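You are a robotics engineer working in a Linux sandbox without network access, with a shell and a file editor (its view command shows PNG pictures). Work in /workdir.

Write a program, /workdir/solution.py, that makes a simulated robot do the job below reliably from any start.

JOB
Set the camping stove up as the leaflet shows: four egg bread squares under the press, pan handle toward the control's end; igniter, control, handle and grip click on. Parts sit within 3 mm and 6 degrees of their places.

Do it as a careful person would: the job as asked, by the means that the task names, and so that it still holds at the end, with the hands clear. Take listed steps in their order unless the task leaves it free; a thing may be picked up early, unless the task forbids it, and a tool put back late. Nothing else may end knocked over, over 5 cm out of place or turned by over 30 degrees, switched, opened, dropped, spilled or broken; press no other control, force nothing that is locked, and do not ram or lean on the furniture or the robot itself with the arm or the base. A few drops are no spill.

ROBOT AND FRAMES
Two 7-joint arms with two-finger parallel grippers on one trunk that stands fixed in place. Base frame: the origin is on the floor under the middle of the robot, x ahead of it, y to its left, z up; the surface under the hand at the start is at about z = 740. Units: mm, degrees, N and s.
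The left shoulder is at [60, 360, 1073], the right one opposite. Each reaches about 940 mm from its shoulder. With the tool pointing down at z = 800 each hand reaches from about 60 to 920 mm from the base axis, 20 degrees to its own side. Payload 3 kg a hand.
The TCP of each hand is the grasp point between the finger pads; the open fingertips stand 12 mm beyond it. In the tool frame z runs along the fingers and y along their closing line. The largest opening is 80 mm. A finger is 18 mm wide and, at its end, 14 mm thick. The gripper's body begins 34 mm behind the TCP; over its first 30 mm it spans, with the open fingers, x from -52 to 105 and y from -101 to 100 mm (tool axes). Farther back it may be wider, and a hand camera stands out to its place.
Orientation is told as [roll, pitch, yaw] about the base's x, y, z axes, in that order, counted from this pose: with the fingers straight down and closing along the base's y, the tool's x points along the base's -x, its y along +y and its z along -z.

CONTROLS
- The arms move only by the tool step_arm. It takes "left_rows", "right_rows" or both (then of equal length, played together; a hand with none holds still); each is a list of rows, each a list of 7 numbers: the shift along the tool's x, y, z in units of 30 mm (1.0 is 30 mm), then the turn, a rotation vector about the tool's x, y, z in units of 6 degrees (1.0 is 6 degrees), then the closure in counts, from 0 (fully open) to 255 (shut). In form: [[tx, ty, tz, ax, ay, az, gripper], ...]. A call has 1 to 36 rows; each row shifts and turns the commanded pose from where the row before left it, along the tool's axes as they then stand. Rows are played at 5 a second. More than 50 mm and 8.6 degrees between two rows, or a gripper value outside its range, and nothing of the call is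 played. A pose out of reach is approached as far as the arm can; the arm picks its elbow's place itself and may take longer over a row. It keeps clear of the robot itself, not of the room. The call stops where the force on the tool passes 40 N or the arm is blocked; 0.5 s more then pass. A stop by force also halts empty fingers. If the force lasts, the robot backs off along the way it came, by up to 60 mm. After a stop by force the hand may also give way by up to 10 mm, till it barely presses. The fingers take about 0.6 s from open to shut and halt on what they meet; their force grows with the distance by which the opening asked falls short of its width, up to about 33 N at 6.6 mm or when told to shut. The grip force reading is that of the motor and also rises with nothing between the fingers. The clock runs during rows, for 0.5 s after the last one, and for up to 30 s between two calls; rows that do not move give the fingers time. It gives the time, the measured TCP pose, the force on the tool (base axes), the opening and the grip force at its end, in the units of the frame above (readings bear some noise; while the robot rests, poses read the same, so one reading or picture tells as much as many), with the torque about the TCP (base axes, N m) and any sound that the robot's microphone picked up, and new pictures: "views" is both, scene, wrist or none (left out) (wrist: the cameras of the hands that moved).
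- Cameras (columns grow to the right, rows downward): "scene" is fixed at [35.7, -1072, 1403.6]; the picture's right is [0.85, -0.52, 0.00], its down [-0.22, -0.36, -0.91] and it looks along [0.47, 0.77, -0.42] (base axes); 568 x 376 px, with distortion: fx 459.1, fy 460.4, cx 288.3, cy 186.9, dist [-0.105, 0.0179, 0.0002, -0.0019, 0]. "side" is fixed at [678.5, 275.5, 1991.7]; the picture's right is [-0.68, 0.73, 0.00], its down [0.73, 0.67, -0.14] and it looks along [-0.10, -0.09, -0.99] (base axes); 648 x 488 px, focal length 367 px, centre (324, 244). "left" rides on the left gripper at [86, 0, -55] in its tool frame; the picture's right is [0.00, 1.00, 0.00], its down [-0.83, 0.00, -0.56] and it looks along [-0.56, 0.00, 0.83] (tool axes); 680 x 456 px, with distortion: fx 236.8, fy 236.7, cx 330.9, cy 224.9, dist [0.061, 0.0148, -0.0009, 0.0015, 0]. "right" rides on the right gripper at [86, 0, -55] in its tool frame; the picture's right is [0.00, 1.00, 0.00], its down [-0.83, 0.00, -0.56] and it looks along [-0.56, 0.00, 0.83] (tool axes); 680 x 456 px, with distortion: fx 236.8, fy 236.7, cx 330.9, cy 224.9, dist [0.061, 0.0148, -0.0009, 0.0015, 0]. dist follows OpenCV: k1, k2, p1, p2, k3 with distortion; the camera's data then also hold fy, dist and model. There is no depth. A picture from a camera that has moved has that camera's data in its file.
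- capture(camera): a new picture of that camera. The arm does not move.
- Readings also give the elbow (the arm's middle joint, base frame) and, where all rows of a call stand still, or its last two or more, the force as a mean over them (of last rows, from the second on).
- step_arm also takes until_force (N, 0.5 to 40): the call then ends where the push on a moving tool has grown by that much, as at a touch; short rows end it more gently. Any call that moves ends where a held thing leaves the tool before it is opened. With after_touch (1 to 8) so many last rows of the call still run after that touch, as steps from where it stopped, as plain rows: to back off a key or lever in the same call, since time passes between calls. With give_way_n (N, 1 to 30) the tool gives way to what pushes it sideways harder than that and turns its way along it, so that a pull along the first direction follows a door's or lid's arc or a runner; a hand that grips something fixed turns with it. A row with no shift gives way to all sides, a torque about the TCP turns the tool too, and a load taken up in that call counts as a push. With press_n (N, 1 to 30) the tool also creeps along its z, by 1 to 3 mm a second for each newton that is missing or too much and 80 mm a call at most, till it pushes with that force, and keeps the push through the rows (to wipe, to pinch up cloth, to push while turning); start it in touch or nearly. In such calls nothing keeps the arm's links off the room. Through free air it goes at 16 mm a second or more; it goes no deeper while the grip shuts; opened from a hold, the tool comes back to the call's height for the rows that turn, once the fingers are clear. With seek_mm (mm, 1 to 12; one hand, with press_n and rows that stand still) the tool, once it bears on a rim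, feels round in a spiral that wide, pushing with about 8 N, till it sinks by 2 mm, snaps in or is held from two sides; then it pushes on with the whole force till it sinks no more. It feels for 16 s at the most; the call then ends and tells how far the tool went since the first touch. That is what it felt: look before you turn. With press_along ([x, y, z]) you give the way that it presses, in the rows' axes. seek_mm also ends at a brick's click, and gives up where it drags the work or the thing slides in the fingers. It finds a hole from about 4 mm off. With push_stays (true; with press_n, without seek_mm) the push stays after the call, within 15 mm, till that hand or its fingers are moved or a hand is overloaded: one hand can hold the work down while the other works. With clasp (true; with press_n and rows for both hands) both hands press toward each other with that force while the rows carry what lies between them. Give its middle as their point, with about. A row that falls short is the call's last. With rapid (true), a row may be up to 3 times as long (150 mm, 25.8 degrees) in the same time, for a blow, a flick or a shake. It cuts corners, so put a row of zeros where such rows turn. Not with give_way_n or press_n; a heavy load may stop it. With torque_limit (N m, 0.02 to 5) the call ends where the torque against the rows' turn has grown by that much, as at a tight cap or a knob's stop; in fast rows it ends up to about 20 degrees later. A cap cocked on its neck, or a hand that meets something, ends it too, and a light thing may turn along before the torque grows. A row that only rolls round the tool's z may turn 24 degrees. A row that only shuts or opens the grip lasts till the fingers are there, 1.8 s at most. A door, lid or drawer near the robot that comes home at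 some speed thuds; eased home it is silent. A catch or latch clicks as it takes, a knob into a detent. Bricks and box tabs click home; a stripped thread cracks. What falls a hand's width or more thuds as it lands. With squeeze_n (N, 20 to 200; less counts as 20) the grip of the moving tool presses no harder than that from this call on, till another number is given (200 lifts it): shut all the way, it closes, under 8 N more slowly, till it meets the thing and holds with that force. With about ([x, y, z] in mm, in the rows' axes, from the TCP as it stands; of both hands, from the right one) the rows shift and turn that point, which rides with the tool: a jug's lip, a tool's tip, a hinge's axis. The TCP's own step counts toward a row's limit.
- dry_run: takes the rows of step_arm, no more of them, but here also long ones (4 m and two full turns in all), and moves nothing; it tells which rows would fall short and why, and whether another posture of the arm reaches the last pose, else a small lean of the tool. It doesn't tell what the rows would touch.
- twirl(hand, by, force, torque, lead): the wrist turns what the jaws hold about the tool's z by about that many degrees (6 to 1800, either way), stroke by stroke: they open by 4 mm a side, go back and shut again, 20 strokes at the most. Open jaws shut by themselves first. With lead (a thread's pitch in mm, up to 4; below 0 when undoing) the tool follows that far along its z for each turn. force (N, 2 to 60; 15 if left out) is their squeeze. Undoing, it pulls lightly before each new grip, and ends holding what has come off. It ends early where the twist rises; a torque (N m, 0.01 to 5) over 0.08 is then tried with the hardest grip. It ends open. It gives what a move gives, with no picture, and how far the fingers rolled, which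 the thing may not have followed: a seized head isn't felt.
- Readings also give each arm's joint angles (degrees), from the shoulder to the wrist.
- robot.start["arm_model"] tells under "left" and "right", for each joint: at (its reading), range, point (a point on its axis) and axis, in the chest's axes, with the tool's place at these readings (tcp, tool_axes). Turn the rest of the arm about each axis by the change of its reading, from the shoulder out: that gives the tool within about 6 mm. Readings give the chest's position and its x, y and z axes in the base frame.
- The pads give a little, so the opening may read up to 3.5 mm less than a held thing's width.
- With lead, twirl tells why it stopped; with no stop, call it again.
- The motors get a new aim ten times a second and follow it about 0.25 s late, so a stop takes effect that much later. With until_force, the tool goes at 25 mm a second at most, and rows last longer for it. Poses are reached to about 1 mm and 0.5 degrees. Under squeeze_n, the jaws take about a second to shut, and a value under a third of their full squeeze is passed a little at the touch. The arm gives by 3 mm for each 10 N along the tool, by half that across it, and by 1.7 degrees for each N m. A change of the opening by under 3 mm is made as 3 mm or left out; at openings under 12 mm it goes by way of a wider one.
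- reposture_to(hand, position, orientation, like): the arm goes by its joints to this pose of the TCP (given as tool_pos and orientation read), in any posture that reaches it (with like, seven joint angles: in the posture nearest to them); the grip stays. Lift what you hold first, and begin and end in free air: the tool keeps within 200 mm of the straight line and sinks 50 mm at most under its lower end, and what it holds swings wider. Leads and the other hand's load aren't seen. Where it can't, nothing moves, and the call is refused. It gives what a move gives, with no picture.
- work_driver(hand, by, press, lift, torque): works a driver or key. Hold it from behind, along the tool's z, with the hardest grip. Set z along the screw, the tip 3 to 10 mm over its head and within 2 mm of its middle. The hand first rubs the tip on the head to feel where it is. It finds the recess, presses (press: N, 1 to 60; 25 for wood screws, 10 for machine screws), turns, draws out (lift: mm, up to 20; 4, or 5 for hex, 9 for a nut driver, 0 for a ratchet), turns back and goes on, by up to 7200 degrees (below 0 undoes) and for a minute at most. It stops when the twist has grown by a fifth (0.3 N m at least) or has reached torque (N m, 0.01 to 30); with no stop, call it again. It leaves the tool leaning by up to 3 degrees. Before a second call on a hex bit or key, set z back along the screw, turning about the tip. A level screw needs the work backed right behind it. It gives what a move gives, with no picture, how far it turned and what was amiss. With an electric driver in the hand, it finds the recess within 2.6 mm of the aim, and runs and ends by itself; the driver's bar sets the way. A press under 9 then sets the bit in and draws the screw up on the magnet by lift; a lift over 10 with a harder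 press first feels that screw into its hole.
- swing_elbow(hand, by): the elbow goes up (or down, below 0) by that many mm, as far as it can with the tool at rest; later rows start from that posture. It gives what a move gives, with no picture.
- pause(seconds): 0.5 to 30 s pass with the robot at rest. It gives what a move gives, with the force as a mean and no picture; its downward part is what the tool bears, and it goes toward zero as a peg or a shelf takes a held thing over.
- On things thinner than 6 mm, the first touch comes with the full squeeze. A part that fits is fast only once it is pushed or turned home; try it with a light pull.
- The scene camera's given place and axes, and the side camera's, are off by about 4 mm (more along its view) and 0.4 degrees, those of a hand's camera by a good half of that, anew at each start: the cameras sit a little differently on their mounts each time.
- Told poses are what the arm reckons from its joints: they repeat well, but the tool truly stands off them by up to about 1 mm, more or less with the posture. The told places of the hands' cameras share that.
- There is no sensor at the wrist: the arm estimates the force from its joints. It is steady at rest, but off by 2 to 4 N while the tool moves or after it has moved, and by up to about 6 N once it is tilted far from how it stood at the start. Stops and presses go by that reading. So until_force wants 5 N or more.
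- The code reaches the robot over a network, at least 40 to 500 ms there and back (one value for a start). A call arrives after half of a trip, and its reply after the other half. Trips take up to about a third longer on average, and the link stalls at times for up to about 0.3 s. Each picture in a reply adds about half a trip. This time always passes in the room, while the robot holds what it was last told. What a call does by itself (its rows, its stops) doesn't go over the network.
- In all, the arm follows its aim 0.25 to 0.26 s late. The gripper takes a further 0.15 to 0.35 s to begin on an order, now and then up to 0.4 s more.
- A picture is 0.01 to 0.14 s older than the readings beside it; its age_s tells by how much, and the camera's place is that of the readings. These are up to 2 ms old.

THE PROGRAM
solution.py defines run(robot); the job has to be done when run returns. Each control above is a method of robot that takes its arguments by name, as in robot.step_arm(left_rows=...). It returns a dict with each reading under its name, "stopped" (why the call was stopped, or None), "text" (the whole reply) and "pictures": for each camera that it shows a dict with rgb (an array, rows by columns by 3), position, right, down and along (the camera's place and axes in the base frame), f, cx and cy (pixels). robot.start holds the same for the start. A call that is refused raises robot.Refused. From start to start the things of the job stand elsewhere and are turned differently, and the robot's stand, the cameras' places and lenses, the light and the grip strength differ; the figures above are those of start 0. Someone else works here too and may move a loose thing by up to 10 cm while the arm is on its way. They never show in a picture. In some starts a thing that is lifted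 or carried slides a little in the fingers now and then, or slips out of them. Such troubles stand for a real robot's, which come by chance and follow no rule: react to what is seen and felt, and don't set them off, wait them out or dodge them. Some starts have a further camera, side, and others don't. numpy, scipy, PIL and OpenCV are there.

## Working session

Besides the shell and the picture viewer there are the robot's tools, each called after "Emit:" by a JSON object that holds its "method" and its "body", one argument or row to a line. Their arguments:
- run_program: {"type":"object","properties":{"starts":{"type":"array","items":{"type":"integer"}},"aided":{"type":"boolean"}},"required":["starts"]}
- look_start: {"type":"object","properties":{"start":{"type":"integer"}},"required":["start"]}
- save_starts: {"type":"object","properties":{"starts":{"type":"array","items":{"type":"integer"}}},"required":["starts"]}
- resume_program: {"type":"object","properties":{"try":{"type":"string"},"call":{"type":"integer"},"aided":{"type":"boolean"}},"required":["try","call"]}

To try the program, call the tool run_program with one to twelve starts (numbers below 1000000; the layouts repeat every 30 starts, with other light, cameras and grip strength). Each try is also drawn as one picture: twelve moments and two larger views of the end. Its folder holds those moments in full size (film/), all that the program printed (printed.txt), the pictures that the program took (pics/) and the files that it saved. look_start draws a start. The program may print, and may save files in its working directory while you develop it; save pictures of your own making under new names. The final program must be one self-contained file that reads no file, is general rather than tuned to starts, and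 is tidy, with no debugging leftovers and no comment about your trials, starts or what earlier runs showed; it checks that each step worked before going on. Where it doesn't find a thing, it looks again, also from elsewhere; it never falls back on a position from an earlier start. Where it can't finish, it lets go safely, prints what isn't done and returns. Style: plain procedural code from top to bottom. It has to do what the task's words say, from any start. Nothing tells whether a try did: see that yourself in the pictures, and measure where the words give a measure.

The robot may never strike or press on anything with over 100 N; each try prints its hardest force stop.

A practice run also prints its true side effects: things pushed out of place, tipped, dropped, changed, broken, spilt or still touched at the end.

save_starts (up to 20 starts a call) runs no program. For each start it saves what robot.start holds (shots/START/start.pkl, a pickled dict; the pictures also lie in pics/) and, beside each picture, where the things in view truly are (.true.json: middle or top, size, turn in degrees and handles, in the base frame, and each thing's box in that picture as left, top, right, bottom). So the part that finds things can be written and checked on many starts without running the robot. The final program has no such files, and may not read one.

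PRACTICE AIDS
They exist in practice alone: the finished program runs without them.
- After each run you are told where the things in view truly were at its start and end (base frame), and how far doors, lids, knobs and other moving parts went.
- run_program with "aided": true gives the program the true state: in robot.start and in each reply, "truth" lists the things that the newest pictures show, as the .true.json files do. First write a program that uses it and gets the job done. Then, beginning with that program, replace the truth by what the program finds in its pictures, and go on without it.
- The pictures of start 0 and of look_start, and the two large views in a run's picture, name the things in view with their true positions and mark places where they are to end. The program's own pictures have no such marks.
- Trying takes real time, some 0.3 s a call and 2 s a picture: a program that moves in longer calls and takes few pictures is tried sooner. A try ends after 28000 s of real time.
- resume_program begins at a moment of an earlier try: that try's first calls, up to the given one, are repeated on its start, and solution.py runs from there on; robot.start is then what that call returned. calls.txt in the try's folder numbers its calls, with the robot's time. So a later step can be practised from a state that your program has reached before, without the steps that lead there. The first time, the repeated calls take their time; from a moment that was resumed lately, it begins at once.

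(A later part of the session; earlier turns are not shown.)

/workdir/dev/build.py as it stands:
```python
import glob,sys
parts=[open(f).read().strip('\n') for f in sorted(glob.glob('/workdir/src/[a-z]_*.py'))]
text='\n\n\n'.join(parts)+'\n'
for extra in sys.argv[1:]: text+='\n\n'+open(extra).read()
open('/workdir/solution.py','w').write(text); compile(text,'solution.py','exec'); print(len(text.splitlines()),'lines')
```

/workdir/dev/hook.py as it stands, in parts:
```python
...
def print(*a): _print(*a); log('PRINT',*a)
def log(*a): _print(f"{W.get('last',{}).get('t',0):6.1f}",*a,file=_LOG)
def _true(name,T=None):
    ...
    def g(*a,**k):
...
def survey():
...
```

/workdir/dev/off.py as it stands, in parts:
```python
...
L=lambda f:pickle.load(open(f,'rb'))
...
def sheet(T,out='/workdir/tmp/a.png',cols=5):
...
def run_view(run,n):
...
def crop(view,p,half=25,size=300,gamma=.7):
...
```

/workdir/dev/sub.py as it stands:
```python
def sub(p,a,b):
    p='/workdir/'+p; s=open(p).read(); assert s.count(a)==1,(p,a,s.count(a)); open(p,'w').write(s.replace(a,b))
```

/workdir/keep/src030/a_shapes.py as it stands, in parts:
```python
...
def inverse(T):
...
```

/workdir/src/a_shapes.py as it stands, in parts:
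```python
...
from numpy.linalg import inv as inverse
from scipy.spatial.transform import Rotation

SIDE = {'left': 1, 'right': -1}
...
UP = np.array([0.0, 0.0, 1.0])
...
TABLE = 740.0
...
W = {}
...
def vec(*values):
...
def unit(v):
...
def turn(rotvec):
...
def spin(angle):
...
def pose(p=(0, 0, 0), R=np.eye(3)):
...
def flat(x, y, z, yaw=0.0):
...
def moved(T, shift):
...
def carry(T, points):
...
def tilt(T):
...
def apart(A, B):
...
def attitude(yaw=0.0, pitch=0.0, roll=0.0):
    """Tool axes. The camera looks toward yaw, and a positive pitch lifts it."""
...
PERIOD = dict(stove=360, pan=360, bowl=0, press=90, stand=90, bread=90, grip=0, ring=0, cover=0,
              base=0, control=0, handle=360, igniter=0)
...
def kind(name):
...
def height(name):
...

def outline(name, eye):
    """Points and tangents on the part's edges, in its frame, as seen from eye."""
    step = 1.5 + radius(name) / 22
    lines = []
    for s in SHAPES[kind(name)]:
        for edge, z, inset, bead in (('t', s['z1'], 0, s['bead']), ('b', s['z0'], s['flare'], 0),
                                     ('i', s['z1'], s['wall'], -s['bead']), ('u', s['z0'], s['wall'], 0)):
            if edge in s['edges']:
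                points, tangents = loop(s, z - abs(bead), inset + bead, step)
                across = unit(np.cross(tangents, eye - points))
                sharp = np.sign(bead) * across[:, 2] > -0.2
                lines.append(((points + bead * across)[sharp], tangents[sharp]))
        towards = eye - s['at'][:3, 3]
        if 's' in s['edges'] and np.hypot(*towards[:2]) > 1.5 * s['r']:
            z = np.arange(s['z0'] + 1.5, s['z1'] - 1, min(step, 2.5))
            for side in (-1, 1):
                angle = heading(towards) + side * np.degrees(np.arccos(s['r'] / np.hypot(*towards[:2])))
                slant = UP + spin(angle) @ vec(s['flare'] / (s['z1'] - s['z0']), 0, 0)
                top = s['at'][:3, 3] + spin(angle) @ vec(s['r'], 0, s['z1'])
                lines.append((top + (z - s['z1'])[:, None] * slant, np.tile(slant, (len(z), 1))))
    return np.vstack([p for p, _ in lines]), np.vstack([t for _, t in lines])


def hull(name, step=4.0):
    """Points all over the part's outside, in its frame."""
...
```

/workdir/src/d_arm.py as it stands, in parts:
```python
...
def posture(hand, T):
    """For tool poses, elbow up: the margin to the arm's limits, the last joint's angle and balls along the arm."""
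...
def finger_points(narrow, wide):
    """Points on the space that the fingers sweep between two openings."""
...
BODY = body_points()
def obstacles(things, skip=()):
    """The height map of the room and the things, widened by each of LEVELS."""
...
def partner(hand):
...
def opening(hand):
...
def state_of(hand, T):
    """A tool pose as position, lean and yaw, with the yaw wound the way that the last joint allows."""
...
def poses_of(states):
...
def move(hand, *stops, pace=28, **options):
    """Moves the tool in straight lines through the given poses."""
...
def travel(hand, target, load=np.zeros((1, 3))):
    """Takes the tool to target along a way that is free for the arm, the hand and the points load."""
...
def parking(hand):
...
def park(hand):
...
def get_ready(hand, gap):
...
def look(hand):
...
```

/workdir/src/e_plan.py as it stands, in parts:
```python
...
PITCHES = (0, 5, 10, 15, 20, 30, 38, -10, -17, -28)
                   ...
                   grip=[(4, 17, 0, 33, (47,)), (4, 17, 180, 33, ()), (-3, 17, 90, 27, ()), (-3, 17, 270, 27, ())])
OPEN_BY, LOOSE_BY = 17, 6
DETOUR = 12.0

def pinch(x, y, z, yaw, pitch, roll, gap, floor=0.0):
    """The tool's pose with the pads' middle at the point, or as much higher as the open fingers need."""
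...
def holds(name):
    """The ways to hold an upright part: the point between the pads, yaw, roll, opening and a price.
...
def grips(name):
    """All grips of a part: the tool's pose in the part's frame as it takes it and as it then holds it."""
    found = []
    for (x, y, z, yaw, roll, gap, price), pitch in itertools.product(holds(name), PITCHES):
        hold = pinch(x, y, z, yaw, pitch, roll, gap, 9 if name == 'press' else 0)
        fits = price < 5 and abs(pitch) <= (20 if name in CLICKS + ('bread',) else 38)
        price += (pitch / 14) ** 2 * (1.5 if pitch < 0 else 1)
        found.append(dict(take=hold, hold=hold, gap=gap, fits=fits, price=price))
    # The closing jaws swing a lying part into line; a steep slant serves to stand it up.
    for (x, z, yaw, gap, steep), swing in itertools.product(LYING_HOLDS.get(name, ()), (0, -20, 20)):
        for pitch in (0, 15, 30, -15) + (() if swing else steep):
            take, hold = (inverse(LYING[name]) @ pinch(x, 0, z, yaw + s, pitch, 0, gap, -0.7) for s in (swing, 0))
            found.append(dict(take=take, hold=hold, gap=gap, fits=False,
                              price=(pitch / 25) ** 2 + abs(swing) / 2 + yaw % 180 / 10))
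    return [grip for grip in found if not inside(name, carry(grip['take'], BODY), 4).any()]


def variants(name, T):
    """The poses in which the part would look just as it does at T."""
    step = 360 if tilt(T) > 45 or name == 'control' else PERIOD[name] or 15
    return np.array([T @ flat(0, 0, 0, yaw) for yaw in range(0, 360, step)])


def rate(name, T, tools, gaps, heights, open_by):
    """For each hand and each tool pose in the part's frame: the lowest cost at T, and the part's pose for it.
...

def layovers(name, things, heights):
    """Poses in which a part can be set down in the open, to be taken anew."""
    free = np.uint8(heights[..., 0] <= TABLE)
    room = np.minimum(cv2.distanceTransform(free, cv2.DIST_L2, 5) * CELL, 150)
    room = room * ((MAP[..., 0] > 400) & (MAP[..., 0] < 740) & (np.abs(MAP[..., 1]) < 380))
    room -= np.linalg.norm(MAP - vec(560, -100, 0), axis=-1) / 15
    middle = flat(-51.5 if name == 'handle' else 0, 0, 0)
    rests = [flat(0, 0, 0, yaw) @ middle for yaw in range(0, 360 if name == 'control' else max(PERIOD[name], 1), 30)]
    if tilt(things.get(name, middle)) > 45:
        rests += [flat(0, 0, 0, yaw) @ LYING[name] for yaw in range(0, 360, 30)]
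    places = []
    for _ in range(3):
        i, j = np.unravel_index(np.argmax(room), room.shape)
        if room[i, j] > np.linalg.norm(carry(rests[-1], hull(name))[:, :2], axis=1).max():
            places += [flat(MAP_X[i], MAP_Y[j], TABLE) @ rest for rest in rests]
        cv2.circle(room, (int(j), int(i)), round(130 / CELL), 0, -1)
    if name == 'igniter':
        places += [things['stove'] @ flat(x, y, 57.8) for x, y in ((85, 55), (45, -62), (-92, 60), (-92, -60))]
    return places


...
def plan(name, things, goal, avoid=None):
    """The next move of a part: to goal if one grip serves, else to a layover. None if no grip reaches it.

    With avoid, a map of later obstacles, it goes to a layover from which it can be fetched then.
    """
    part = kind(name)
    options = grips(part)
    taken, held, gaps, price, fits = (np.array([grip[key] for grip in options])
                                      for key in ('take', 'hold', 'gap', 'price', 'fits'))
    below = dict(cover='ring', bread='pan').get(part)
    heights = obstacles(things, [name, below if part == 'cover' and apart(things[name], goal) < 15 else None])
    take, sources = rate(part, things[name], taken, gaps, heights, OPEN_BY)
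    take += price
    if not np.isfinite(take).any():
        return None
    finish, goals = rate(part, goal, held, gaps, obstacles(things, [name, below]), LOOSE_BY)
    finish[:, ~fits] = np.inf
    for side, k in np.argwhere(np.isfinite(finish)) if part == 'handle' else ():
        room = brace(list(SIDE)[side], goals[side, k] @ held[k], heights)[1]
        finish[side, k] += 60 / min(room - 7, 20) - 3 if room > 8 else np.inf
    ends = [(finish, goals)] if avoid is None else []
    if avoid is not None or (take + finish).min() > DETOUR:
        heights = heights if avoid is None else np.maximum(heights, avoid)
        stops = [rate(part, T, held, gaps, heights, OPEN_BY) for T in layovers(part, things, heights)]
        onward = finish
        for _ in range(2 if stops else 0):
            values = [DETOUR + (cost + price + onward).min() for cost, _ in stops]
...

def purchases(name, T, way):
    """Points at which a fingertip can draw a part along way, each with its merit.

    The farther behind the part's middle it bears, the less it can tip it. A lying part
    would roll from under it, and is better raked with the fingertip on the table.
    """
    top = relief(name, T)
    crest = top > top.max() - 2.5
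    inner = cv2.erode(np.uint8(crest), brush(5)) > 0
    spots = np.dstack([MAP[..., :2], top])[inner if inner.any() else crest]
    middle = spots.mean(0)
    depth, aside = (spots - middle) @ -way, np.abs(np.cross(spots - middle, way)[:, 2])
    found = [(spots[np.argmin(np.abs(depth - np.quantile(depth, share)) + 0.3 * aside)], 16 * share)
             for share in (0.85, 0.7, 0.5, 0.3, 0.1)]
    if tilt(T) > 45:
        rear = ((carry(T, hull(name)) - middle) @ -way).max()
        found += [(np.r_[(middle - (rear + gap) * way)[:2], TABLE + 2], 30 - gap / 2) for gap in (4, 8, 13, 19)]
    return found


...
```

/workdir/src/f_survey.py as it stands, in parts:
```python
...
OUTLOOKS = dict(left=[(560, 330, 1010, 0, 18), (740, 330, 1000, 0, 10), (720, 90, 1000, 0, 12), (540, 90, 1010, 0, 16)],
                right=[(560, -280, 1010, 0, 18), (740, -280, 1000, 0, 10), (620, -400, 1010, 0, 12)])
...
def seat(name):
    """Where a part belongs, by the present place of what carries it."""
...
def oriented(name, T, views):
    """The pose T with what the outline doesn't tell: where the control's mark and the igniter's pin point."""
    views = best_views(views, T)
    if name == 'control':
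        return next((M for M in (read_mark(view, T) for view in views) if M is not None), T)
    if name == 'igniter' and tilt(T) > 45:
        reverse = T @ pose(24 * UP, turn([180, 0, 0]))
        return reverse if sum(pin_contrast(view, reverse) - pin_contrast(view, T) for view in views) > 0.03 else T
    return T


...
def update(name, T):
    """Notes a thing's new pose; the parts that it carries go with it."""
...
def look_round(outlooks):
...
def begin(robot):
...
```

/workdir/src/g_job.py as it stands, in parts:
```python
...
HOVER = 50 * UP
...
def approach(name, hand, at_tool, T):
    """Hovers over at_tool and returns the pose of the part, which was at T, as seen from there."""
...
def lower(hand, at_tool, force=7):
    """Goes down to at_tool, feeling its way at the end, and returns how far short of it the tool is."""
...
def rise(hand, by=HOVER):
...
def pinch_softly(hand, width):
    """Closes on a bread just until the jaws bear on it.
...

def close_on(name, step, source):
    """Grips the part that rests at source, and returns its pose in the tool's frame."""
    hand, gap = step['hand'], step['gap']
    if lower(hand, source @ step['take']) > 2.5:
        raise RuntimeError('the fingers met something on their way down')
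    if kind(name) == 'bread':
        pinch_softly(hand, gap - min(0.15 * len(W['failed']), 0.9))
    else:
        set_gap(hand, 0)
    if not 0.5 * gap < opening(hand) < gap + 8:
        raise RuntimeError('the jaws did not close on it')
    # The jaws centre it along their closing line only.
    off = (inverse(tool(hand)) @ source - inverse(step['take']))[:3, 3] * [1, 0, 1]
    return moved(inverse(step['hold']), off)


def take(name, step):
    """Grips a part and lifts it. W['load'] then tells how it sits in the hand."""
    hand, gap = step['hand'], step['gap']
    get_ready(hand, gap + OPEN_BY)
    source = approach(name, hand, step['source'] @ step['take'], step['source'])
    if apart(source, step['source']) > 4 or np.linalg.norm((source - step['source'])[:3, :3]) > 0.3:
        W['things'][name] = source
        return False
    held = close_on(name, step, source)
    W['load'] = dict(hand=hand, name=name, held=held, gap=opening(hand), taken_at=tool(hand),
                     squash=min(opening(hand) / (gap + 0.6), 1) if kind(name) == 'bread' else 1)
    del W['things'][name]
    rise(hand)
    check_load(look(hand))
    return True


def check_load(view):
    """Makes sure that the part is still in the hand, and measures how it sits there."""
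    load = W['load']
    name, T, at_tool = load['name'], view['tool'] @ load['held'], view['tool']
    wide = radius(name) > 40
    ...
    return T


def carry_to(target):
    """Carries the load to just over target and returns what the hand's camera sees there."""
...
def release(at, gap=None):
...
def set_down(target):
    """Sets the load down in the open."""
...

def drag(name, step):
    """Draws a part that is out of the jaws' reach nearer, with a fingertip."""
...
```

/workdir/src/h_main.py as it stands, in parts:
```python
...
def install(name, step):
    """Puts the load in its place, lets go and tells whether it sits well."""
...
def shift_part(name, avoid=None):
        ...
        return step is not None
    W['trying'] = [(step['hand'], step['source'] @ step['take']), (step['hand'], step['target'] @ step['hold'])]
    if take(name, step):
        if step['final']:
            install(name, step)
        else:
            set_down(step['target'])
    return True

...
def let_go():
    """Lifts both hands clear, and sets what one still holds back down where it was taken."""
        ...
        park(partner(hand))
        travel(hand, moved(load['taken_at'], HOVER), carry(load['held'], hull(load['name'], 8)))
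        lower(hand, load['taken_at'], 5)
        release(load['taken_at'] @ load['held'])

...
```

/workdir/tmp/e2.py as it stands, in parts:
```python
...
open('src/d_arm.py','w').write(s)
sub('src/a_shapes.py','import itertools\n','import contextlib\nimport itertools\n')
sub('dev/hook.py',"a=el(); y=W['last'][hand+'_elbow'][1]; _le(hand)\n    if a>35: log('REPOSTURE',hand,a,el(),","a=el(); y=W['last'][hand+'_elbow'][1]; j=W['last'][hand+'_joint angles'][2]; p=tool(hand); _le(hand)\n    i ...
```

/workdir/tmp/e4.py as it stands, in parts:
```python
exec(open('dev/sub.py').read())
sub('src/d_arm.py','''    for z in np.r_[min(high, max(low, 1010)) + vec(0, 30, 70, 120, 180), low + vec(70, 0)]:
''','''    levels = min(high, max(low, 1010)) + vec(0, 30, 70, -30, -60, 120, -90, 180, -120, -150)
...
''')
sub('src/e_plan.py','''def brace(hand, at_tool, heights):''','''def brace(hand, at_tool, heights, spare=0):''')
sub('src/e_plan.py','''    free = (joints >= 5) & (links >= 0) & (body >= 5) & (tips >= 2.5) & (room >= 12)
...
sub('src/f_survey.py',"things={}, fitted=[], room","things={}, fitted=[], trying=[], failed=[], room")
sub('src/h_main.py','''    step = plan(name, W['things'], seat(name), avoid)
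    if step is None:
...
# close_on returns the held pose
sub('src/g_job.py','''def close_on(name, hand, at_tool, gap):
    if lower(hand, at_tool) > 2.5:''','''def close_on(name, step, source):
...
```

```bash
cd /workdir; cat > tmp/m1.py <<'EOF'
exec(open('/workdir/dev/off.py').read())
S=[]
for s in range(0,20):
    d=L(f'shots/{s}/start.pkl'); S.append(np.array(d['arm_model']['left']['point'][0])+d['chest position'])
print(np.min(S,0),np.max(S,0))
d=L('shots/0/start.pkl'); W['shoulder']={h:np.array(d['arm_model'][h]['point'][0])+d['chest position'] for h in SIDE}
print(d['arm_model']['left']['range'])
def detail(hand,T):
    m,roll,links=posture(hand,T); return m,links
res=[]
for x,y,z,lean,az in itertools.product((480,560,640),(-100,0,100),(1000,1080,1160),(60,75,90,105,120),(-120,-105,-90,-75,-60)):
    R0=turn(np.cross(-UP,spin(az)@vec(1,0,0))*lean)
    Ls=np.array([pose((x,y,z),R0@attitude(a)) for a in range(0,360,15)])
    for k,ax in enumerate(((1,1,0),(1,-1,0))):
        Rs=Ls@pose(R=turn(unit(vec(*ax))*180))
        back=pose((0,0,-80))
        m=np.min([posture('left',Ls)[0],posture('right',Rs)[0],posture('right',Rs@back)[0],posture('left',Ls@back)[0]],0)
        i=m.argmax(); res.append((m[i],x,y,z,lean,az,i*15,k))
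res.sort(reverse=True)
for r in res[:8]: print(r)
for r in [r for r in res if r[2]==0 and r[4]==90 and r[5]==-90][:8]: print(r)
EOF
python3 tmp/m1.py
```

```text
[  59.9  359.9 1072.9] [  60.2  360.2 1073.2]
[[-164.0, 164.0], [-99.0, 99.0], [-164.0, 164.0], [6.0, 174.0], [-164.0, 164.0], [-33.0, 179.0], [-209.0, 119.0]]
(np.float64(10.68631925612334), 640, -100, 1160, 75, -75, np.int64(240), 1)
(np.float64(10.68631925612334), 640, -100, 1160, 75, -75, np.int64(240), 0)
(np.float64(10.682875811590222), 640, 100, 1160, 105, -105, np.int64(270), 0)
(np.float64(10.682875810211144), 640, 100, 1160, 105, -105, np.int64(120), 1)
(np.float64(10.498316464899574), 640, 0, 1160, 90, -90, np.int64(300), 0)
(np.float64(10.498316464899574), 640, 0, 1160, 90, -90, np.int64(210), 1)
(np.float64(10.448179767756884), 560, 100, 1080, 120, -105, np.int64(0), 1)
(np.float64(10.448179767756884), 560, 100, 1080, 120, -105, np.int64(0), 0)
(np.float64(10.498316464899574), 640, 0, 1160, 90, -90, np.int64(300), 0)
(np.float64(10.498316464899574), 640, 0, 1160, 90, -90, np.int64(210), 1)
(np.float64(8.814246016114183), 640, 0, 1080, 90, -90, np.int64(210), 1)
(np.float64(8.814246016114168), 640, 0, 1080, 90, -90, np.int64(300), 0)
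(np.float64(7.842364903134197), 560, 0, 1160, 90, -90, np.int64(300), 0)
(np.float64(7.842364903134197), 560, 0, 1160, 90, -90, np.int64(210), 1)
(np.float64(7.547093542114425), 640, 0, 1000, 90, -90, np.int64(315), 0)
(np.float64(7.547093542114425), 640, 0, 1000, 90, -90, np.int64(225), 1)
```

```bash
cd /workdir && cat > tmp/e.py <<'EOF'
exec(open('dev/sub.py').read())
sub('src/a_shapes.py','''def outline(name, eye):''','''def upturned(name):
    """How a part rests upside down."""
    return pose(height(name) * UP, turn([180, 0, 0]))


def lies(T):
    return 45 < tilt(T) < 135


def outline(name, eye):''')
sub('src/e_plan.py','''OPEN_BY, LOOSE_BY''','''# The way to hold a part that is upside down: x and z of the point between the pads, and the opening.
UPTURNED_HOLDS = dict(control=(0, 12, 33), base=(0, 13, 53), ring=(0, 11, 55), cover=(0, 11, 55), handle=(65, 11, 22),
                      bread=(0, 15.5, 48.3), grip=(0, 17, 23))
OPEN_BY, LOOSE_BY''')
sub('src/e_plan.py','''    return [grip for grip in found if''','''    for yaw, pitch in itertools.product((0, 180), PITCHES) if name in UPTURNED_HOLDS else ():
        x, z, gap = UPTURNED_HOLDS[name]
        hold = inverse(upturned(name)) @ pinch(x, 0, z, yaw, pitch, 0, gap)
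        found.append(dict(take=hold, hold=hold, gap=gap, fits=False, price=(pitch / 10) ** 2))
    return [grip for grip in found if''')
sub('src/e_plan.py',"step = 360 if tilt(T) > 45 or name == 'control' else PERIOD[name] or 15","step = 360 if lies(T) or (name == 'control' and tilt(T) < 45) else PERIOD[name] or 15")
sub('src/e_plan.py','''        return None
    finish, goals =''','''        return None
    if tilt(things[name]) > 135:
        side, k = np.unravel_index(np.argmin(take), take.shape)
        return dict(options[k], hand=list(SIDE)[side], source=sources[side, k], target=None, final=False, cost=99)
    finish, goals =''')
sub('src/e_plan.py','''    With avoid, a map of later obstacles, it goes to a layover from which it can be fetched then.
''','''    With avoid, a map of later obstacles, it goes to a layover from which it can be fetched then.
    A part that is upside down gets no target: it has to change hands first.
''')
sub('src/e_plan.py','''def purchases(''','''def plan_meeting(load, options):
    """Where the load can pass to the other hand, which takes it with one of the grips and can set it down so."""
    giver, taker, name = load['hand'], partner(load['hand']), kind(load['name'])
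    heights, at_giver = obstacles(W['things']), np.vstack([BODY, finger_points(load['gap'], load['gap'] + OPEN_BY)])
    meetings = np.array([pose((600, 0, 1050), turn([-SIDE[giver] * lean, 0, 0]) @ attitude(yaw))
                         for lean in (70, 80, 90, 100, 110) for yaw in range(0, 360, 10)])
    best = dict(merit=-np.inf)
    for grip in options:
        stops = [rate(name, T, grip['hold'][None], vec(grip['gap']), heights, OPEN_BY) for T in layovers(name, W['things'], heights)]
        cost, target = min(((cost[list(SIDE).index(taker), 0], T[list(SIDE).index(taker), 0]) for cost, T in stops),
                           key=lambda stop: stop[0], default=(np.inf, None))
        for turned in variants(name, np.eye(4)):
            offset = load['held'] @ turned @ grip['hold']
            at_taker = carry(offset, np.vstack([BODY, finger_points(grip['gap'], grip['gap'] + OPEN_BY)]))
            room = KDTree(at_giver).query(at_taker)[0].min()
            margin = np.min([posture(hand, meetings @ M @ pose(-back * UP))[0] for back in (0, STAND_OFF)
                             for hand, M in ((giver, np.eye(4)), (taker, offset))], 0)
            merit = min(room, 12) + min(margin.max(), 8) + 20 * abs(offset[2, 2]) - 8 * abs(offset[1, 1]) - cost
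            if room > 6 and margin.max() > 0 and merit > best['merit']:
                best = dict(grip, merit=merit, place=meetings[np.argmax(margin)], offset=offset, target=target)
    return best if 'place' in best else None


def purchases(''')
sub('src/e_plan.py','DETOUR = 12.0','STAND_OFF = 90.0\nDETOUR = 12.0')
sub('src/a_shapes.py','from scipy.spatial.transform','from scipy.spatial import KDTree\nfrom scipy.spatial.transform')
sub('src/d_arm.py','''            check_load(look(hand))''','''            check_load(look(W['load']['hand']))''')
s=open('src/g_job.py').read()
a=s.index('def close_on'); b=s.index('def check_load')
s=s[:a]+'''def grasp(name, hand, gap):
    """Closes the jaws and tells whether the part is between them."""
    if kind(name) == 'bread':
        pinch_softly(hand, gap - min(0.15 * len(W['failed']), 0.9))
    else:
        set_gap(hand, 0)
    return 0.5 * gap < opening(hand) < gap + 8


def close_on(name, step, source):
    """Grips the part that rests at source, and returns its pose in the tool's frame."""
    hand = step['hand']
    if lower(hand, source @ step['take']) > 2.5:
        raise RuntimeError('the fingers met something on their way down')
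    if not grasp(name, hand, step['gap']):
        raise RuntimeError('the jaws did not close on it')
    # The jaws centre it along their closing line only.
    off = (inverse(tool(hand)) @ source - inverse(step['take']))[:3, 3] * [1, 0, 1]
    return moved(inverse(step['hold']), off)


def note_load(name, hand, held, gap, resting_place):
    """Notes how a part sits in the hand, and where the tool can put it down in case of trouble."""
    W['load'] = dict(hand=hand, name=name, held=held, gap=opening(hand), way_out=resting_place @ inverse(held),
                     squash=min(opening(hand) / (gap + 0.6), 1) if kind(name) == 'bread' else 1)


def take(name, step):
    """Grips a part and lifts it; False if it turns out to lie otherwise than the step was planned for."""
    hand = step['hand']
    get_ready(hand, step['gap'] + OPEN_BY)
    source = approach(name, hand, step['source'] @ step['take'], step['source'])
    if apart(source, step['source']) > 4 or np.linalg.norm((source - step['source'])[:3, :3]) > 0.3:
        W['things'][name] = source
        return False
    held = close_on(name, step, source)
    note_load(name, hand, held, step['gap'], tool(hand) @ held)
    del W['things'][name]
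    rise(hand)
    check_load(look(hand))
    return True


'''+s[b:]
a=s.index('def drag(')
s=s[:a]+'''def hand_over(options):
    """Passes the load to the other hand, which takes it from the far side, and returns where that can set it down."""
    load = W['load']
    name, giver, taker = load['name'], load['hand'], partner(load['hand'])
    step = plan_meeting(load, options)
    if step is None:
        raise RuntimeError('the other hand cannot take it over')
    travel(giver, step['place'], carry(load['held'], hull(name, 8)))
    set_gap(taker, step['gap'] + OPEN_BY)
    end = tool(giver) @ step['offset']
    travel(taker, end @ pose(-STAND_OFF * UP))
    if not move(taker, end, pace=5, until_force=10) and grasp(name, taker, step['gap']):
        note_load(name, taker, inverse(step['hold']), step['gap'], step['target'])
    idle = partner(W['load']['hand'])
    set_gap(idle, opening(idle) + OPEN_BY)
    move(idle, tool(idle) @ pose(-STAND_OFF * UP), pace=10)
    park(idle)
    if idle == taker:
        raise RuntimeError('the other hand did not get hold of it')
    return step['target']


'''+s[a:]
open('src/g_job.py','w').write(s)
sub('src/h_main.py','''        travel(hand, moved(load['taken_at'], HOVER), carry(load['held'], hull(load['name'], 8)))
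        lower(hand, load['taken_at'], 5)
        release(load['taken_at'] @ load['held'])''','''        travel(hand, moved(load['way_out'], HOVER), carry(load['held'], hull(load['name'], 8)))
        lower(hand, load['way_out'], 5)
        release(load['way_out'] @ load['held'])''')
sub('src/h_main.py','''    W['trying'] = [(step['hand'], step['source'] @ step['take']), (step['hand'], step['target'] @ step['hold'])]
    if take(name, step):
        if step['final']:
            install(name, step)
        else:
            set_down(step['target'])
''','''    W['trying'] = [(step['hand'], step[place] @ step[grip]) for place, grip in (('source', 'take'), ('target', 'hold'))
                   if step[place] is not None]
    if take(name, step):
        if step['final']:
            install(name, step)
        elif step['target'] is None:
            set_down(hand_over([grip for grip in grips(kind(name)) if grip['fits'] and grip['price'] == 0]))
        else:
            set_down(step['target'])
''')
EOF
python3 tmp/e.py; grep -n "tilt(" src/*.py | cut -c1-170
cat > tmp/h1.py <<'EOF'
exec(open('/workdir/dev/off.py').read())
w=L(sorted(glob.glob('runs/037_start16/w*.pkl'))[0]); W.update(w); W['failed']=[]; W['closure']={}; W['load']=None
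TOOL={h:parking(h) for h in SIDE}; GAP={h:80 for h in SIDE}
tool=lambda h:TOOL[h]; opening=lambda h:GAP[h]
def follow(hand,states,pace=28,**o): TOOL[hand]=poses_of(np.array(states)[-1:])[0]
def set_gap(h,g): GAP[h]=g
lift_elbow=lambda h:0
def grasp(n,h,g): GAP[h]=g; return True
base=dict(W['things'])
for name in ('control','base','ring','cover','handle','bread 1','grip'):
  for giver in SIDE:
    W['things']=dict(base); T=flat(520,-200*-SIDE[giver]*.5,TABLE,40)@upturned(name) if 0 else base[name]@upturned(name); W['things'][name]=T
    W['failed']=[(partner(giver),np.eye(4))]
    step=plan(name,W['things'],seat(name))
    if step is None: print(name,'no plan'); break
    if step['hand']!=giver: continue
    TOOL={h:parking(h) for h in SIDE}; TOOL[giver]=moved(step['source']@step['take'],HOVER); GAP[giver]=step['gap']
    note_load(name,giver,inverse(step['hold']),step['gap'],T); del W['things'][name]; t0=time.time()
    opts=[g for g in grips(kind(name)) if g['fits'] and g['price']==0]
    m=plan_meeting(W['load'],opts); print(name,giver,len(opts),m and (round(m['merit'],1),state_of(giver,m['place'])[3:],m['offset'][:3,3],m['offset'][1,1].round(2),m['target'][:3,3]),round(time.time()-t0,1))
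    try:
        tg=hand_over(opts); ld=W['load']; travel(ld['hand'],moved(tg@inverse(ld['held']),HOVER),carry(ld['held'],hull(name,8)))
    except RuntimeError as e: print('   ',e)
EOF
python3 tmp/h1.py
```

```text
src/a_shapes.py:70:def tilt(T):
src/a_shapes.py:189:    return 45 < tilt(T) < 135
src/c_find.py:68:        if tilt(T) > 10:
src/c_find.py:137:            turns = 20 if tilt(guess) > 45 else 9 if PERIOD[name] else 0
src/e_plan.py:73:    step = 360 if lies(T) or (name == 'control' and tilt(T) < 45) else PERIOD[name] or 15
src/e_plan.py:107:    if tilt(things.get(name, middle)) > 45:
src/e_plan.py:154:    if tilt(things[name]) > 135:
src/e_plan.py:216:    if tilt(T) > 45:
src/f_survey.py:71:    if name == 'igniter' and tilt(T) > 45:
src/f_survey.py:88:    turns = 0 if not PERIOD[kind(name)] and tilt(T) < 45 else min(12, 60 * slack / radius(name))
src/f_survey.py:145:        span = (14, 14, 0, 0, 0, 0.3 * tilt(A))
control right 24 (np.float64(36.0), array([90., -0.,  0.]), array([ 0., -0., 10.]), np.float64(-0.0), array([ 402.5, -117.5,  740. ])) 4.1
base right 1 (np.float64(37.5), array([80., -0., 30.]), array([-0.42,  0.  ,  7.78]), np.float64(0.0), array([ 402.5, -117.5,  740. ])) 0.2
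ring right 1 (np.float64(37.1), array([90., -0.,  0.]), array([ 0. ,  0. , 16.8]), np.float64(0.0), array([402.5, -92.5, 740. ])) 0.2
cover right 1 (np.float64(38.3), array([80., -0., 30.]), array([-2.68, -0.  , 18.19]), np.float64(-0.0), array([ 402.5, -117.5,  740. ])) 0.2
handle no plan
bread 1 no plan
grip right 1 (np.float64(33.5), array([90., -0.,  0.]), array([ 0., -0., 16.]), np.float64(-0.0), array([ 402.5, -117.5,  740. ])) 0.2
```

```bash
cd /workdir && cat > tmp/e.py <<'EOF'
exec(open('dev/sub.py').read())
sub('src/e_plan.py','''# The way to hold a part that is upside down: x and z of the point between the pads, and the opening.
UPTURNED_HOLDS = dict(control=(0, 12, 33), base=(0, 13, 53), ring=(0, 11, 55), cover=(0, 11, 55), handle=(65, 11, 22),
                      bread=(0, 15.5, 48.3), grip=(0, 17, 23))
''','''# The parts that a fall can turn upside down, with the height at which the pads then take them.
UPTURNED_HOLDS = dict(control=12, base=13, ring=11, cover=11, handle=11, bread=15.5, grip=17)
''')
sub('src/e_plan.py','''    for yaw, pitch in itertools.product((0, 180), PITCHES) if name in UPTURNED_HOLDS else ():
        x, z, gap = UPTURNED_HOLDS[name]
        hold = inverse(upturned(name)) @ pinch(x, 0, z, yaw, pitch, 0, gap)
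        found.append(dict(take=hold, hold=hold, gap=gap, fits=False, price=(pitch / 10) ** 2))
''','')
sub('src/e_plan.py','''def variants(''','''def upturned_grips(name):
    """The grips of a part that is upside down; the press's grip is then held by its stem."""
    found = []
    for (x, y, _, yaw, roll, gap, price), pitch in itertools.product(holds(name), PITCHES):
        gap = 23 if name == 'grip' else gap
        hold = inverse(upturned(name)) @ pinch(x, y, UPTURNED_HOLDS[name], yaw, pitch, roll, gap)
        found.append(dict(take=hold, hold=hold, gap=gap, fits=False, price=price + (pitch / 10) ** 2))
    return found


def variants(''')
sub('src/e_plan.py',"step = 360 if lies(T) or (name == 'control' and tilt(T) < 45) else PERIOD[name] or 15","step = 360 if lies(T) or name == 'control' else PERIOD[name] or 15")
sub('src/e_plan.py','''    options = grips(part)
''','''    upside_down = tilt(things[name]) > 135
    options = upturned_grips(part) if upside_down else grips(part)
''')
sub('src/e_plan.py',"    if tilt(things[name]) > 135:\n        side","    if upside_down:\n        side")
sub('src/e_plan.py',"if tilt(things.get(name, middle)) > 45:","if lies(things.get(name, middle)):")
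sub('src/e_plan.py',"    if tilt(T) > 45:\n        rear","    if lies(T):\n        rear")
sub('src/e_plan.py',"- 8 * abs(offset[1, 1]) - cost","- 8 * abs(offset[1, 1]) - cost - grip['price']")
sub('src/e_plan.py',"+ 20 * abs(offset[2, 2]) ","")
sub('src/c_find.py',"turns = 20 if tilt(guess) > 45 else","turns = 20 if lies(guess) else")
sub('src/f_survey.py',"name == 'igniter' and tilt(T) > 45","name == 'igniter' and lies(T)")
sub('src/f_survey.py',"    if name == 'control':\n        return next","    if name == 'control' and tilt(T) < 45:\n        return next")
sub('src/f_survey.py',"if not PERIOD[kind(name)] and tilt(T) < 45 else","if not PERIOD[kind(name)] and not lies(T) else")
sub('src/h_main.py',"if grip['fits'] and grip['price'] == 0]","if grip['hold'][2, 2] < -0.999]")
EOF
python3 tmp/e.py; sed -i "s/if g\['fits'\] and g\['price'\]==0/if g['hold'][2,2]<-.999/" tmp/h1.py; python3 tmp/h1.py;  sed 's/037_start16/037_start17/' tmp/h1.py > tmp/h2.py; python3 tmp/h2.py
```

```text
control right 24 (np.float64(16.0), array([90., -0.,  0.]), array([ 0., -0., 10.]), np.float64(-0.0), array([ 402.5, -117.5,  740. ])) 4.2
base right 1 (np.float64(17.6), array([80., -0., 30.]), array([-0.42, -0.  ,  7.78]), np.float64(-0.0), array([ 402.5, -117.5,  740. ])) 0.2
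ring right 1 (np.float64(17.1), array([90., -0.,  0.]), array([ 0. , -0. , 16.8]), np.float64(-0.0), array([402.5, -92.5, 740. ])) 0.2
cover right 1 (np.float64(18.6), array([80., -0., 30.]), array([-2.68, -0.  , 18.19]), np.float64(-0.0), array([ 402.5, -117.5,  740. ])) 0.2
handle right 8 (np.float64(5.6), array([  80.,   -0., -140.]), array([-91.61,  -0.  ,  30.55]), np.float64(-1.0), array([ 357.9 , -143.25,  740.  ])) 1.1
bread 1 left 6 None 0.5
    the other hand cannot take it over
grip right 1 (np.float64(13.5), array([90., -0.,  0.]), array([ 0., -0., 16.]), np.float64(-0.0), array([ 402.5, -117.5,  740. ])) 0.2
control right 24 (np.float64(14.8), array([  90.,   -0., -150.]), array([-0.,  0., 10.]), np.float64(-0.0), array([ 407.5, -215. ,  740. ])) 4.3
base left 1 None 0.2
    the other hand cannot take it over
ring left 1 None 0.2
    the other hand cannot take it over
cover right 1 (np.float64(17.2), array([80., -0., 30.]), array([-1.29, -0.  , 17.69]), np.float64(-0.0), array([ 407.5, -215. ,  740. ])) 0.2
handle right 8 (np.float64(3.5), array([90., -0., 40.]), array([-95. ,  -0. ,  12.8]), np.float64(1.0), array([ 407.5, -266.5,  740. ])) 1.4
bread 1 left 6 None 0.5
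    the other hand cannot take it over
grip right 1 (np.float64(12.1), array([  80.,   -0., -140.]), array([ 2.26, -0.  , 15.8 ]), np.float64(-0.0), array([ 407.5, -215. ,  740. ])) 0.2
```

```bash
cd /workdir && cat >> tmp/h2.py <<'EOF'
W['things']=dict(base); heights=obstacles(W['things'],['base']); g=[g for g in grips('base') if g['hold'][2,2]<-.999][0]
for T in layovers('base',W['things'],heights): print(T[:3,3],rate('base',T,g['hold'][None],vec(53),heights,OPEN_BY)[0].T)
for giver in SIDE:
    meetings = np.array([pose((600, 0, 1050), turn([-SIDE[giver] * lean, 0, 0]) @ attitude(yaw)) for lean in (70, 80, 90, 100, 110) for yaw in range(0, 360, 10)])
    print(giver,posture(giver,meetings)[0].reshape(5,-1)[2].round())
EOF
python3 tmp/h2.py | tail -9
```

```text
    the other hand cannot take it over
grip right 1 (np.float64(12.1), array([  80.,   -0., -140.]), array([ 2.26, -0.  , 15.8 ]), np.float64(-0.0), array([ 407.5, -215. ,  740. ])) 0.2
[ 402.5 -160.   740. ] [[1.92  inf]]
[ 402.5 -342.5  740. ] [[inf inf]]
[402.5 377.5 740. ] [[inf inf]]
left [  7.   7.   7.   7.   7.   7.   7.   7.   7.   7.   7.   7.   7.   7.   7.   7.   2.  -8. -18. -16.  -6.   4.   7.   7.   7.   7.   7.   7.   7.   7.   7.   7.   7.
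   7.   7.   7.]
right [  7.   7.   7.   7.   7.   7.   7.   7.   7.   7.   7.   7.   7.   7.   7.   4.  -6. -16. -18.  -8.   2.   7.   7.   7.   7.   7.   7.   7.   7.   7.   7.   7.   7.
   7.   7.   7.]
```

```bash
cd /workdir && cat > tmp/e.py <<'EOF'
exec(open('dev/sub.py').read())
s=open('src/e_plan.py').read()
a=s.index('def plan_meeting'); b=s.index('def purchases')
s=s[:a]+'''def plan_meeting(load, options):
    """Where the load can pass to the other hand, which takes it with one of the grips and can set it down so."""
    giver, taker, name = load['hand'], partner(load['hand']), kind(load['name'])
    side, heights = list(SIDE).index(taker), obstacles(W['things'])
    held, gaps, price = (np.array([grip[key] for grip in options]) for key in ('hold', 'gap', 'price'))
    stops = [rate(name, T, held, gaps, heights, OPEN_BY) for T in layovers(name, W['things'], heights, 6)]
    costs = np.array([cost[side] + price for cost, _ in stops] or [price + np.inf])
    at_giver = KDTree(np.vstack([BODY, finger_points(load['gap'], load['gap'] + OPEN_BY)]))
    meetings = np.array([pose((600, 0, 1050), turn([-SIDE[giver] * lean, 0, 0]) @ attitude(yaw))
                         for lean in (70, 80, 90, 100, 110) for yaw in range(0, 360, 10)])
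    best = dict(merit=-np.inf)
    for k, turned in itertools.product(np.argsort(costs.min(0))[:12], variants(name, np.eye(4))):
        offset = load['held'] @ turned @ held[k]
        room = at_giver.query(carry(offset, np.vstack([BODY, finger_points(gaps[k], gaps[k] + OPEN_BY)])))[0].min()
        margin = np.min([posture(hand, meetings @ M @ pose(-back * UP))[0] for back in (0, STAND_OFF)
                         for hand, M in ((giver, np.eye(4)), (taker, offset))], 0)
        merit = min(room, 12) + min(margin.max(), 8) - 8 * abs(offset[1, 1]) - costs[:, k].min()
        if room > 6 and margin.max() > 0 and merit > best['merit']:
            best = dict(options[k], merit=merit, place=meetings[np.argmax(margin)], offset=offset,
                        target=stops[np.argmin(costs[:, k])][1][side, k])
    return best if 'place' in best else None


'''+s[b:]
open('src/e_plan.py','w').write(s)
sub('src/e_plan.py','def layovers(name, things, heights):','def layovers(name, things, heights, spots=3):')
sub('src/e_plan.py','''    for _ in range(3):
        i, j =''','''    for _ in range(spots):
        i, j =''')
sub('src/h_main.py',"hand_over([grip for grip in grips(kind(name)) if grip['hold'][2, 2] < -0.999])","hand_over(grips(kind(name)))")
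EOF
python3 tmp/e.py; sed -i "s/ if g\['hold'\]\[2,2\]<-.999\]/]/" tmp/h1.py; python3 tmp/h1.py;  sed 's/037_start16/037_start17/' tmp/h1.py > tmp/h2.py; python3 tmp/h2.py
```

```text
control right 720 (np.float64(16.2), array([ 80.,  -0., 120.]), array([ 0.  , -0.26,  9.99]), np.float64(-0.0), array([ 402.5, -117.5,  740. ])) 5.2
base right 30 (np.float64(18.9), array([80., -0., 80.]), array([-0.42, -0.26,  7.77]), np.float64(-0.0), array([ 402.5, -117.5,  740. ])) 1.9
ring right 10 (np.float64(18.8), array([ 80.,  -0., 120.]), array([-0.  , -0.52, 18.18]), np.float64(-0.0), array([402.5, -92.5, 740. ])) 1.4
cover right 10 (np.float64(19.0), array([80., -0., 50.]), array([-2.68, -0.26, 18.18]), np.float64(-0.0), array([ 402.5, -117.5,  740. ])) 1.4
handle right 197 None 0.8
    the other hand cannot take it over
bread 1 left 120 (np.float64(19.2), array([-80.,  -0.,   0.]), array([-14.92,  -0.26,  16.18]), np.float64(-0.0), array([402.5, 105. , 740. ])) 1.3
grip right 79 (np.float64(14.7), array([ 80.,  -0., 120.]), array([-0.  , -0.26, 15.99]), np.float64(-0.0), array([ 402.5, -117.5,  740. ])) 2.3
control right 720 (np.float64(15.2), array([ 80.,  -0., -90.]), array([-0.  ,  0.78, 10.92]), np.float64(-0.0), array([402.5,  95. , 740. ])) 5.3
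base left 30 (np.float64(19.0), array([-80.,  -0.,  10.]), array([-0.42, -0.26,  7.77]), np.float64(-0.0), array([402.5, 105. , 740. ])) 1.9
ring left 10 (np.float64(18.8), array([-80.,  -0.,  -0.]), array([-2.77, -0.26, 18.72]), np.float64(-0.0), array([402.5,  95. , 740. ])) 1.4
cover right 10 (np.float64(18.2), array([80., -0., 60.]), array([-1.28, -0.78, 17.59]), np.float64(-0.0), array([402.5,  95. , 740. ])) 1.4
handle right 197 None 1.8
    the other hand cannot take it over
bread 1 left 120 (np.float64(11.3), array([-80.,  -0.,  -0.]), array([-3.04, -0.2 , 19.31]), np.float64(-0.63), array([ 657.5, -167.5,  740. ])) 1.3
grip right 79 (np.float64(12.6), array([ 70.,  -0., -90.]), array([ 2.24,  0.78, 15.7 ]), np.float64(0.0), array([402.5,  95. , 740. ])) 2.3
```

```bash
cd /workdir && cat > tmp/e.py <<'EOF'
exec(open('dev/sub.py').read())
s=open('src/e_plan.py').read()
a=s.index("    for k, turned in itertools.product(np.argsort(costs"); b=s.index("    return best if 'place' in best")
s=s[:a]+'''    for rank, k in enumerate(np.argsort(costs.min(0))):
        at_taker = np.vstack([BODY, finger_points(gaps[k], gaps[k] + OPEN_BY)])
        for offset in load['held'] @ variants(name, np.eye(4)) @ held[k]:
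            room = at_giver.query(carry(offset, at_taker))[0].min()
            margin = np.min([posture(hand, meetings @ M @ pose(-back * UP))[0] for back in (0, STAND_OFF)
                             for hand, M in ((giver, np.eye(4)), (taker, offset))], 0)
            merit = min(room, 12) + min(margin.max(), 8) - 8 * abs(offset[1, 1]) - costs[:, k].min()
            if room > 6 and margin.max() > 0 and merit > best['merit']:
                best = dict(options[k], merit=merit, place=meetings[np.argmax(margin)], offset=offset,
                            target=stops[np.argmin(costs[:, k])][1][side, k])
        if 'place' in best and rank > 10:
            break
'''+s[b:]
open('src/e_plan.py','w').write(s)
EOF
python3 tmp/e.py; python3 tmp/h1.py | grep -A1 handle;  python3 tmp/h2.py | grep -A1 handle
cat > tmp/x3.py <<'EOF'
def run(robot):
    begin(robot); survey(); W['unsure']=False
    global layovers
    real=layovers
    names=('cover','ring','control','base','grip','bread 1','handle')
    for name in names:
        try:
            step=plan(name,W['things'],seat(name))
            if step is None: log('skip',name); continue
            if not take(name,step): step=plan(name,W['things'],seat(name)); take(name,step)
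            layovers=lambda n,*a: [T@upturned(n) for T in real(n,*a)]
            try: target=hand_over(upturned_grips(kind(name)))
            finally: layovers=real
            hand=W['load']['hand']; carry_to(target); lower(hand,moved(target@inverse(W['load']['held']),-(0.5 if kind(name)=='bread' else 4)*UP),5); release(target); look(hand)
            log('FLIPPED',name,'view',_N[0],_true(name))
        except RuntimeError as e:
            print(name,e); let_go()
    look_round(OUTLOOKS); log('OUTLOOKS to',_N[0]); pickle.dump({k:W[k] for k in('room','walls','things','fitted','lens','shoulder')},open(f'w{_N[0]:03d}.pkl','wb'))
_judge=lambda:0
EOF
python3 dev/build.py dev/hook.py tmp/x3.py
```

```text
handle right 197 (np.float64(5.1), array([  80.,   -0., -140.]), array([-32.65,  -0.  ,  20.91]), np.float64(-1.0), array([376.75, -72.9 , 740.  ])) 0.8
bread 1 left 120 (np.float64(19.2), array([-80.,  -0.,   0.]), array([-14.92,  -0.26,  16.18]), np.float64(-0.0), array([402.5, 105. , 740. ])) 1.2
handle right 197 (np.float64(4.0), array([  90.,   -0., -150.]), array([-94.74,  -0.  ,  13.54]), np.float64(1.0), array([ 713.25, -177.1 ,  740.  ])) 1.8
bread 1 left 120 (np.float64(11.3), array([-80.,  -0.,  -0.]), array([-3.04, -0.2 , 19.31]), np.float64(-0.63), array([ 657.5, -167.5,  740. ])) 1.2
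2011 lines
```

Emit:
{"method": "run_program", "body": {
  "starts": [6,12],
  "aided": true
}}

```text
start 6: the program ran to its end; ended at 582 s after 302 calls; force stops 0; side effects: none; picture: runs/038_start6/film.png
truly, at the start (base frame, mm): camping stove middle [637.0, 117.0, 778.0], turned -88.0 degrees; drip bowl middle [590.0, 592.0, 747.0], turned 42.0 degrees; burner base middle [461.0, 94.0, 751.0], turned 50.0 degrees; flame ring middle [611.0, -63.0, 745.0], turned 151.0 degrees; flame cover middle [729.0, -209.0, 747.0], turned 178.0 degrees; pot stand middle [809.0, 572.0, 763.0], turned 5.0 degrees; griddle pan middle [592.0, 362.0, 756.0], turned -4.0 degrees; egg bread square middle [735.0, 292.0, 749.0], turned -87.0 degrees; egg bread square middle [802.0, 173.0, 749.0], turned 153.0 degrees; egg bread square middle [803.0, 95.0, 749.0], turned -79.0 degrees; egg bread square middle [795.0, -23.0, 749.0], turned -102.0 degrees; bread press middle [789.0, 406.0, 757.0], turned -94.0 degrees; igniter middle [817.0, -220.0, 747.0], turned 65.0 degrees; gas control middle [544.0, -141.0, 750.0], turned -59.0 degrees; griddle handle middle [754.0, -96.0, 748.0], turned -6.0 degrees; press grip middle [392.0, -113.0, 753.0], turned 59.0 degrees
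truly, at the end (base frame, mm): camping stove middle [637.0, 117.0, 778.0], turned -88.0 degrees; drip bowl middle [590.0, 592.0, 747.0], turned 42.0 degrees; burner base middle [630.0, -68.0, 751.0], turned -48.0 degrees; flame ring middle [713.0, -197.0, 745.0], turned -108.0 degrees; flame cover middle [458.0, -25.0, 747.0], turned -58.0 degrees; pot stand middle [809.0, 572.0, 763.0], turned 5.0 degrees; griddle pan middle [592.0, 362.0, 756.0], turned -4.0 degrees; egg bread square middle [402.0, 132.0, 749.0], turned -30.0 degrees; egg bread square middle [802.0, 173.0, 749.0], turned 153.0 degrees; egg bread square middle [803.0, 95.0, 749.0], turned -79.0 degrees; egg bread square middle [795.0, -23.0, 749.0], turned -102.0 degrees; bread press middle [789.0, 406.0, 757.0], turned -94.0 degrees; igniter middle [817.0, -220.0, 747.0], turned 65.0 degrees; gas control middle [569.0, -125.0, 750.0], turned 90.0 degrees; griddle handle middle [415.0, -195.0, 749.0], turned -90.0 degrees; press grip middle [624.0, -182.0, 753.0], turned 15.0 degrees

start 12: the program ran to its end; ended at 668 s after 316 calls; force stops 0; side effects: none; picture: runs/038_start12/film.png
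truly, at the start (base frame, mm): camping stove middle [642.0, -40.0, 778.0], turned -90.0 degrees; drip bowl middle [590.0, 400.0, 747.0], turned 28.0 degrees; burner base middle [555.0, -328.0, 751.0], turned -101.0 degrees; flame ring middle [379.0, -231.0, 745.0], turned 21.0 degrees; flame cover middle [775.0, -402.0, 747.0], turned 91.0 degrees; pot stand middle [803.0, 435.0, 763.0], turned -6.0 degrees; griddle pan middle [649.0, 180.0, 756.0], turned 1.0 degrees; egg bread square middle [808.0, 74.0, 749.0], turned -79.0 degrees; egg bread square middle [811.0, -7.0, 749.0], turned -94.0 degrees; egg bread square middle [789.0, -108.0, 749.0], turned -95.0 degrees; egg bread square middle [569.0, -214.0, 749.0], turned 34.0 degrees; bread press middle [898.0, 246.0, 757.0], turned -16.0 degrees; igniter middle [708.0, -231.0, 747.0], turned 101.0 degrees; gas control middle [655.0, -226.0, 750.0], turned -122.0 degrees; griddle handle middle [475.0, -182.0, 748.0], turned 105.0 degrees; press grip middle [757.0, -265.0, 753.0], turned 153.0 degrees
truly, at the end (base frame, mm):
```

```bash
cd /workdir && for s in 6 12; do python3 dev/lg.py 038_$s 0 900 'FLIP|OUTL|PRINT|skip|until_force.: 10' | cut -c1-150; done; cat > tmp/f1.py <<'EOF'
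exec(open('/workdir/dev/off.py').read())
import re
S=[]
for st in (6,12):
    for l in open(f'runs/038_start{st}/log.txt'):
        m=re.search(r'FLIPPED (.*) view (\d+)',l)
        if m:
            v=run_view(f'038_{st}',int(m[2])); T=v['things'][m[1]]; S.append(crop(v,T[:3,3]-5*UP,42,210))
sheet(S,cols=7)
EOF
python3 tmp/f1.py
```

```text
85.3 l 19 {: 10} [600.4 17.9 1048.7] F [-1.3 2.5 -2.2] gap 72.1 0.2 el9
110.7 FLIPPED cover view 11 [[458.0 -25.0 747.0] -58.0 180 [740.0 754.0]]
144.9 r 20 {: 10} [601.1 -17.6 1049.3] F [0.1 0.4 -0.2] gap 71.8 0.1 el7
172.4 FLIPPED ring view 15 [[713.0 -197.0 745.0] -108.0 180 [740.0 751.0]]
212.1 l 20 {: 10} [599.2 9.8 1047.9] F [0.7 2.1 -0.9] gap 49.7 0.1 el13
239.4 FLIPPED control view 19 [[569.0 -125.0 750.0] 90.0 180 [740.0 760.0]]
294.6 l 20 {: 10} [600.2 7.8 1048.9] F [-0.6 1.2 -1.2] gap 70.3 0.0 el5
321.1 FLIPPED base view 23 [[630.0 -68.0 751.0] -48.0 180 [740.0 763.0]]
352.8 r 19 {: 10} [599.7 -15.6 1048.4] F [0.0 -1.5 0.3] gap 39.5 0.0 el3
378.6 FLIPPED grip view 27 [[624.0 -182.0 753.0] 15.0 180 [740.0 766.0]]
435.0 r 20 {: 10} [601.1 -18.2 1049.5] F [0.6 -0.6 -0.1] gap 65.5 0.1 el6
463.1 FLIPPED bread 1 view 31 [[402.0 132.0 749.0] -30.0 180 [740.0 758.0] [802.0 173.0 749.0] 153.0 0 [740.0 758.0] [803.0 95.0 749.0] -79.0 0 [740.0
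511.3 l 19 {: 10} [659.8 -0.3 1123.5] F [-0.8 0.3 -0.3] gap 39.2 0.0 el15
542.1 FLIPPED handle view 35 [[415.0 -195.0 749.0] -90.0 180 [740.0 757.0]]
582.1 OUTLOOKS to 42
99.3 l 20 {: 10} [602.0 17.8 1048.5] F [5.2 4.2 -3.9] gap 72.1 0.0 el7
126.7 FLIPPED cover view 11
179.2 l 20 {: 10} [604.0 19.9 1046.2] F [3.9 5.4 -4.0] gap 71.7 0.0 el4
206.9 FLIPPED ring view 15
267.1 l 20 {: 10} [600.8 9.3 1048.4] F [5.9 3.9 -3.0] gap 50.0 0.1 el12
299.4 FLIPPED control view 19
363.9 l 19 {: 10} [601.5 8.6 1048.9] F [5.5 5.2 -1.8] gap 70.4 0.0 el23
391.8 FLIPPED base view 23
451.7 l 20 {: 10} [601.0 14.9 1047.8] F [2.7 4.3 -2.6] gap 39.8 0.1 el10
484.7 FLIPPED grip view 27
530.1 r 19 {: 10} [593.9 -20.9 1044.8] F [-1.9 -0.8 -1.6] gap 64.8 0.1 el23
561.9 FLIPPED bread 1 view 31
602.2 l 20 {: 10} [663.4 25.2 1123.8] F [3.8 3.1 -4.2] gap 39.4 0.0 el4
630.4 FLIPPED handle view 35
667.6 OUTLOOKS to 42
```

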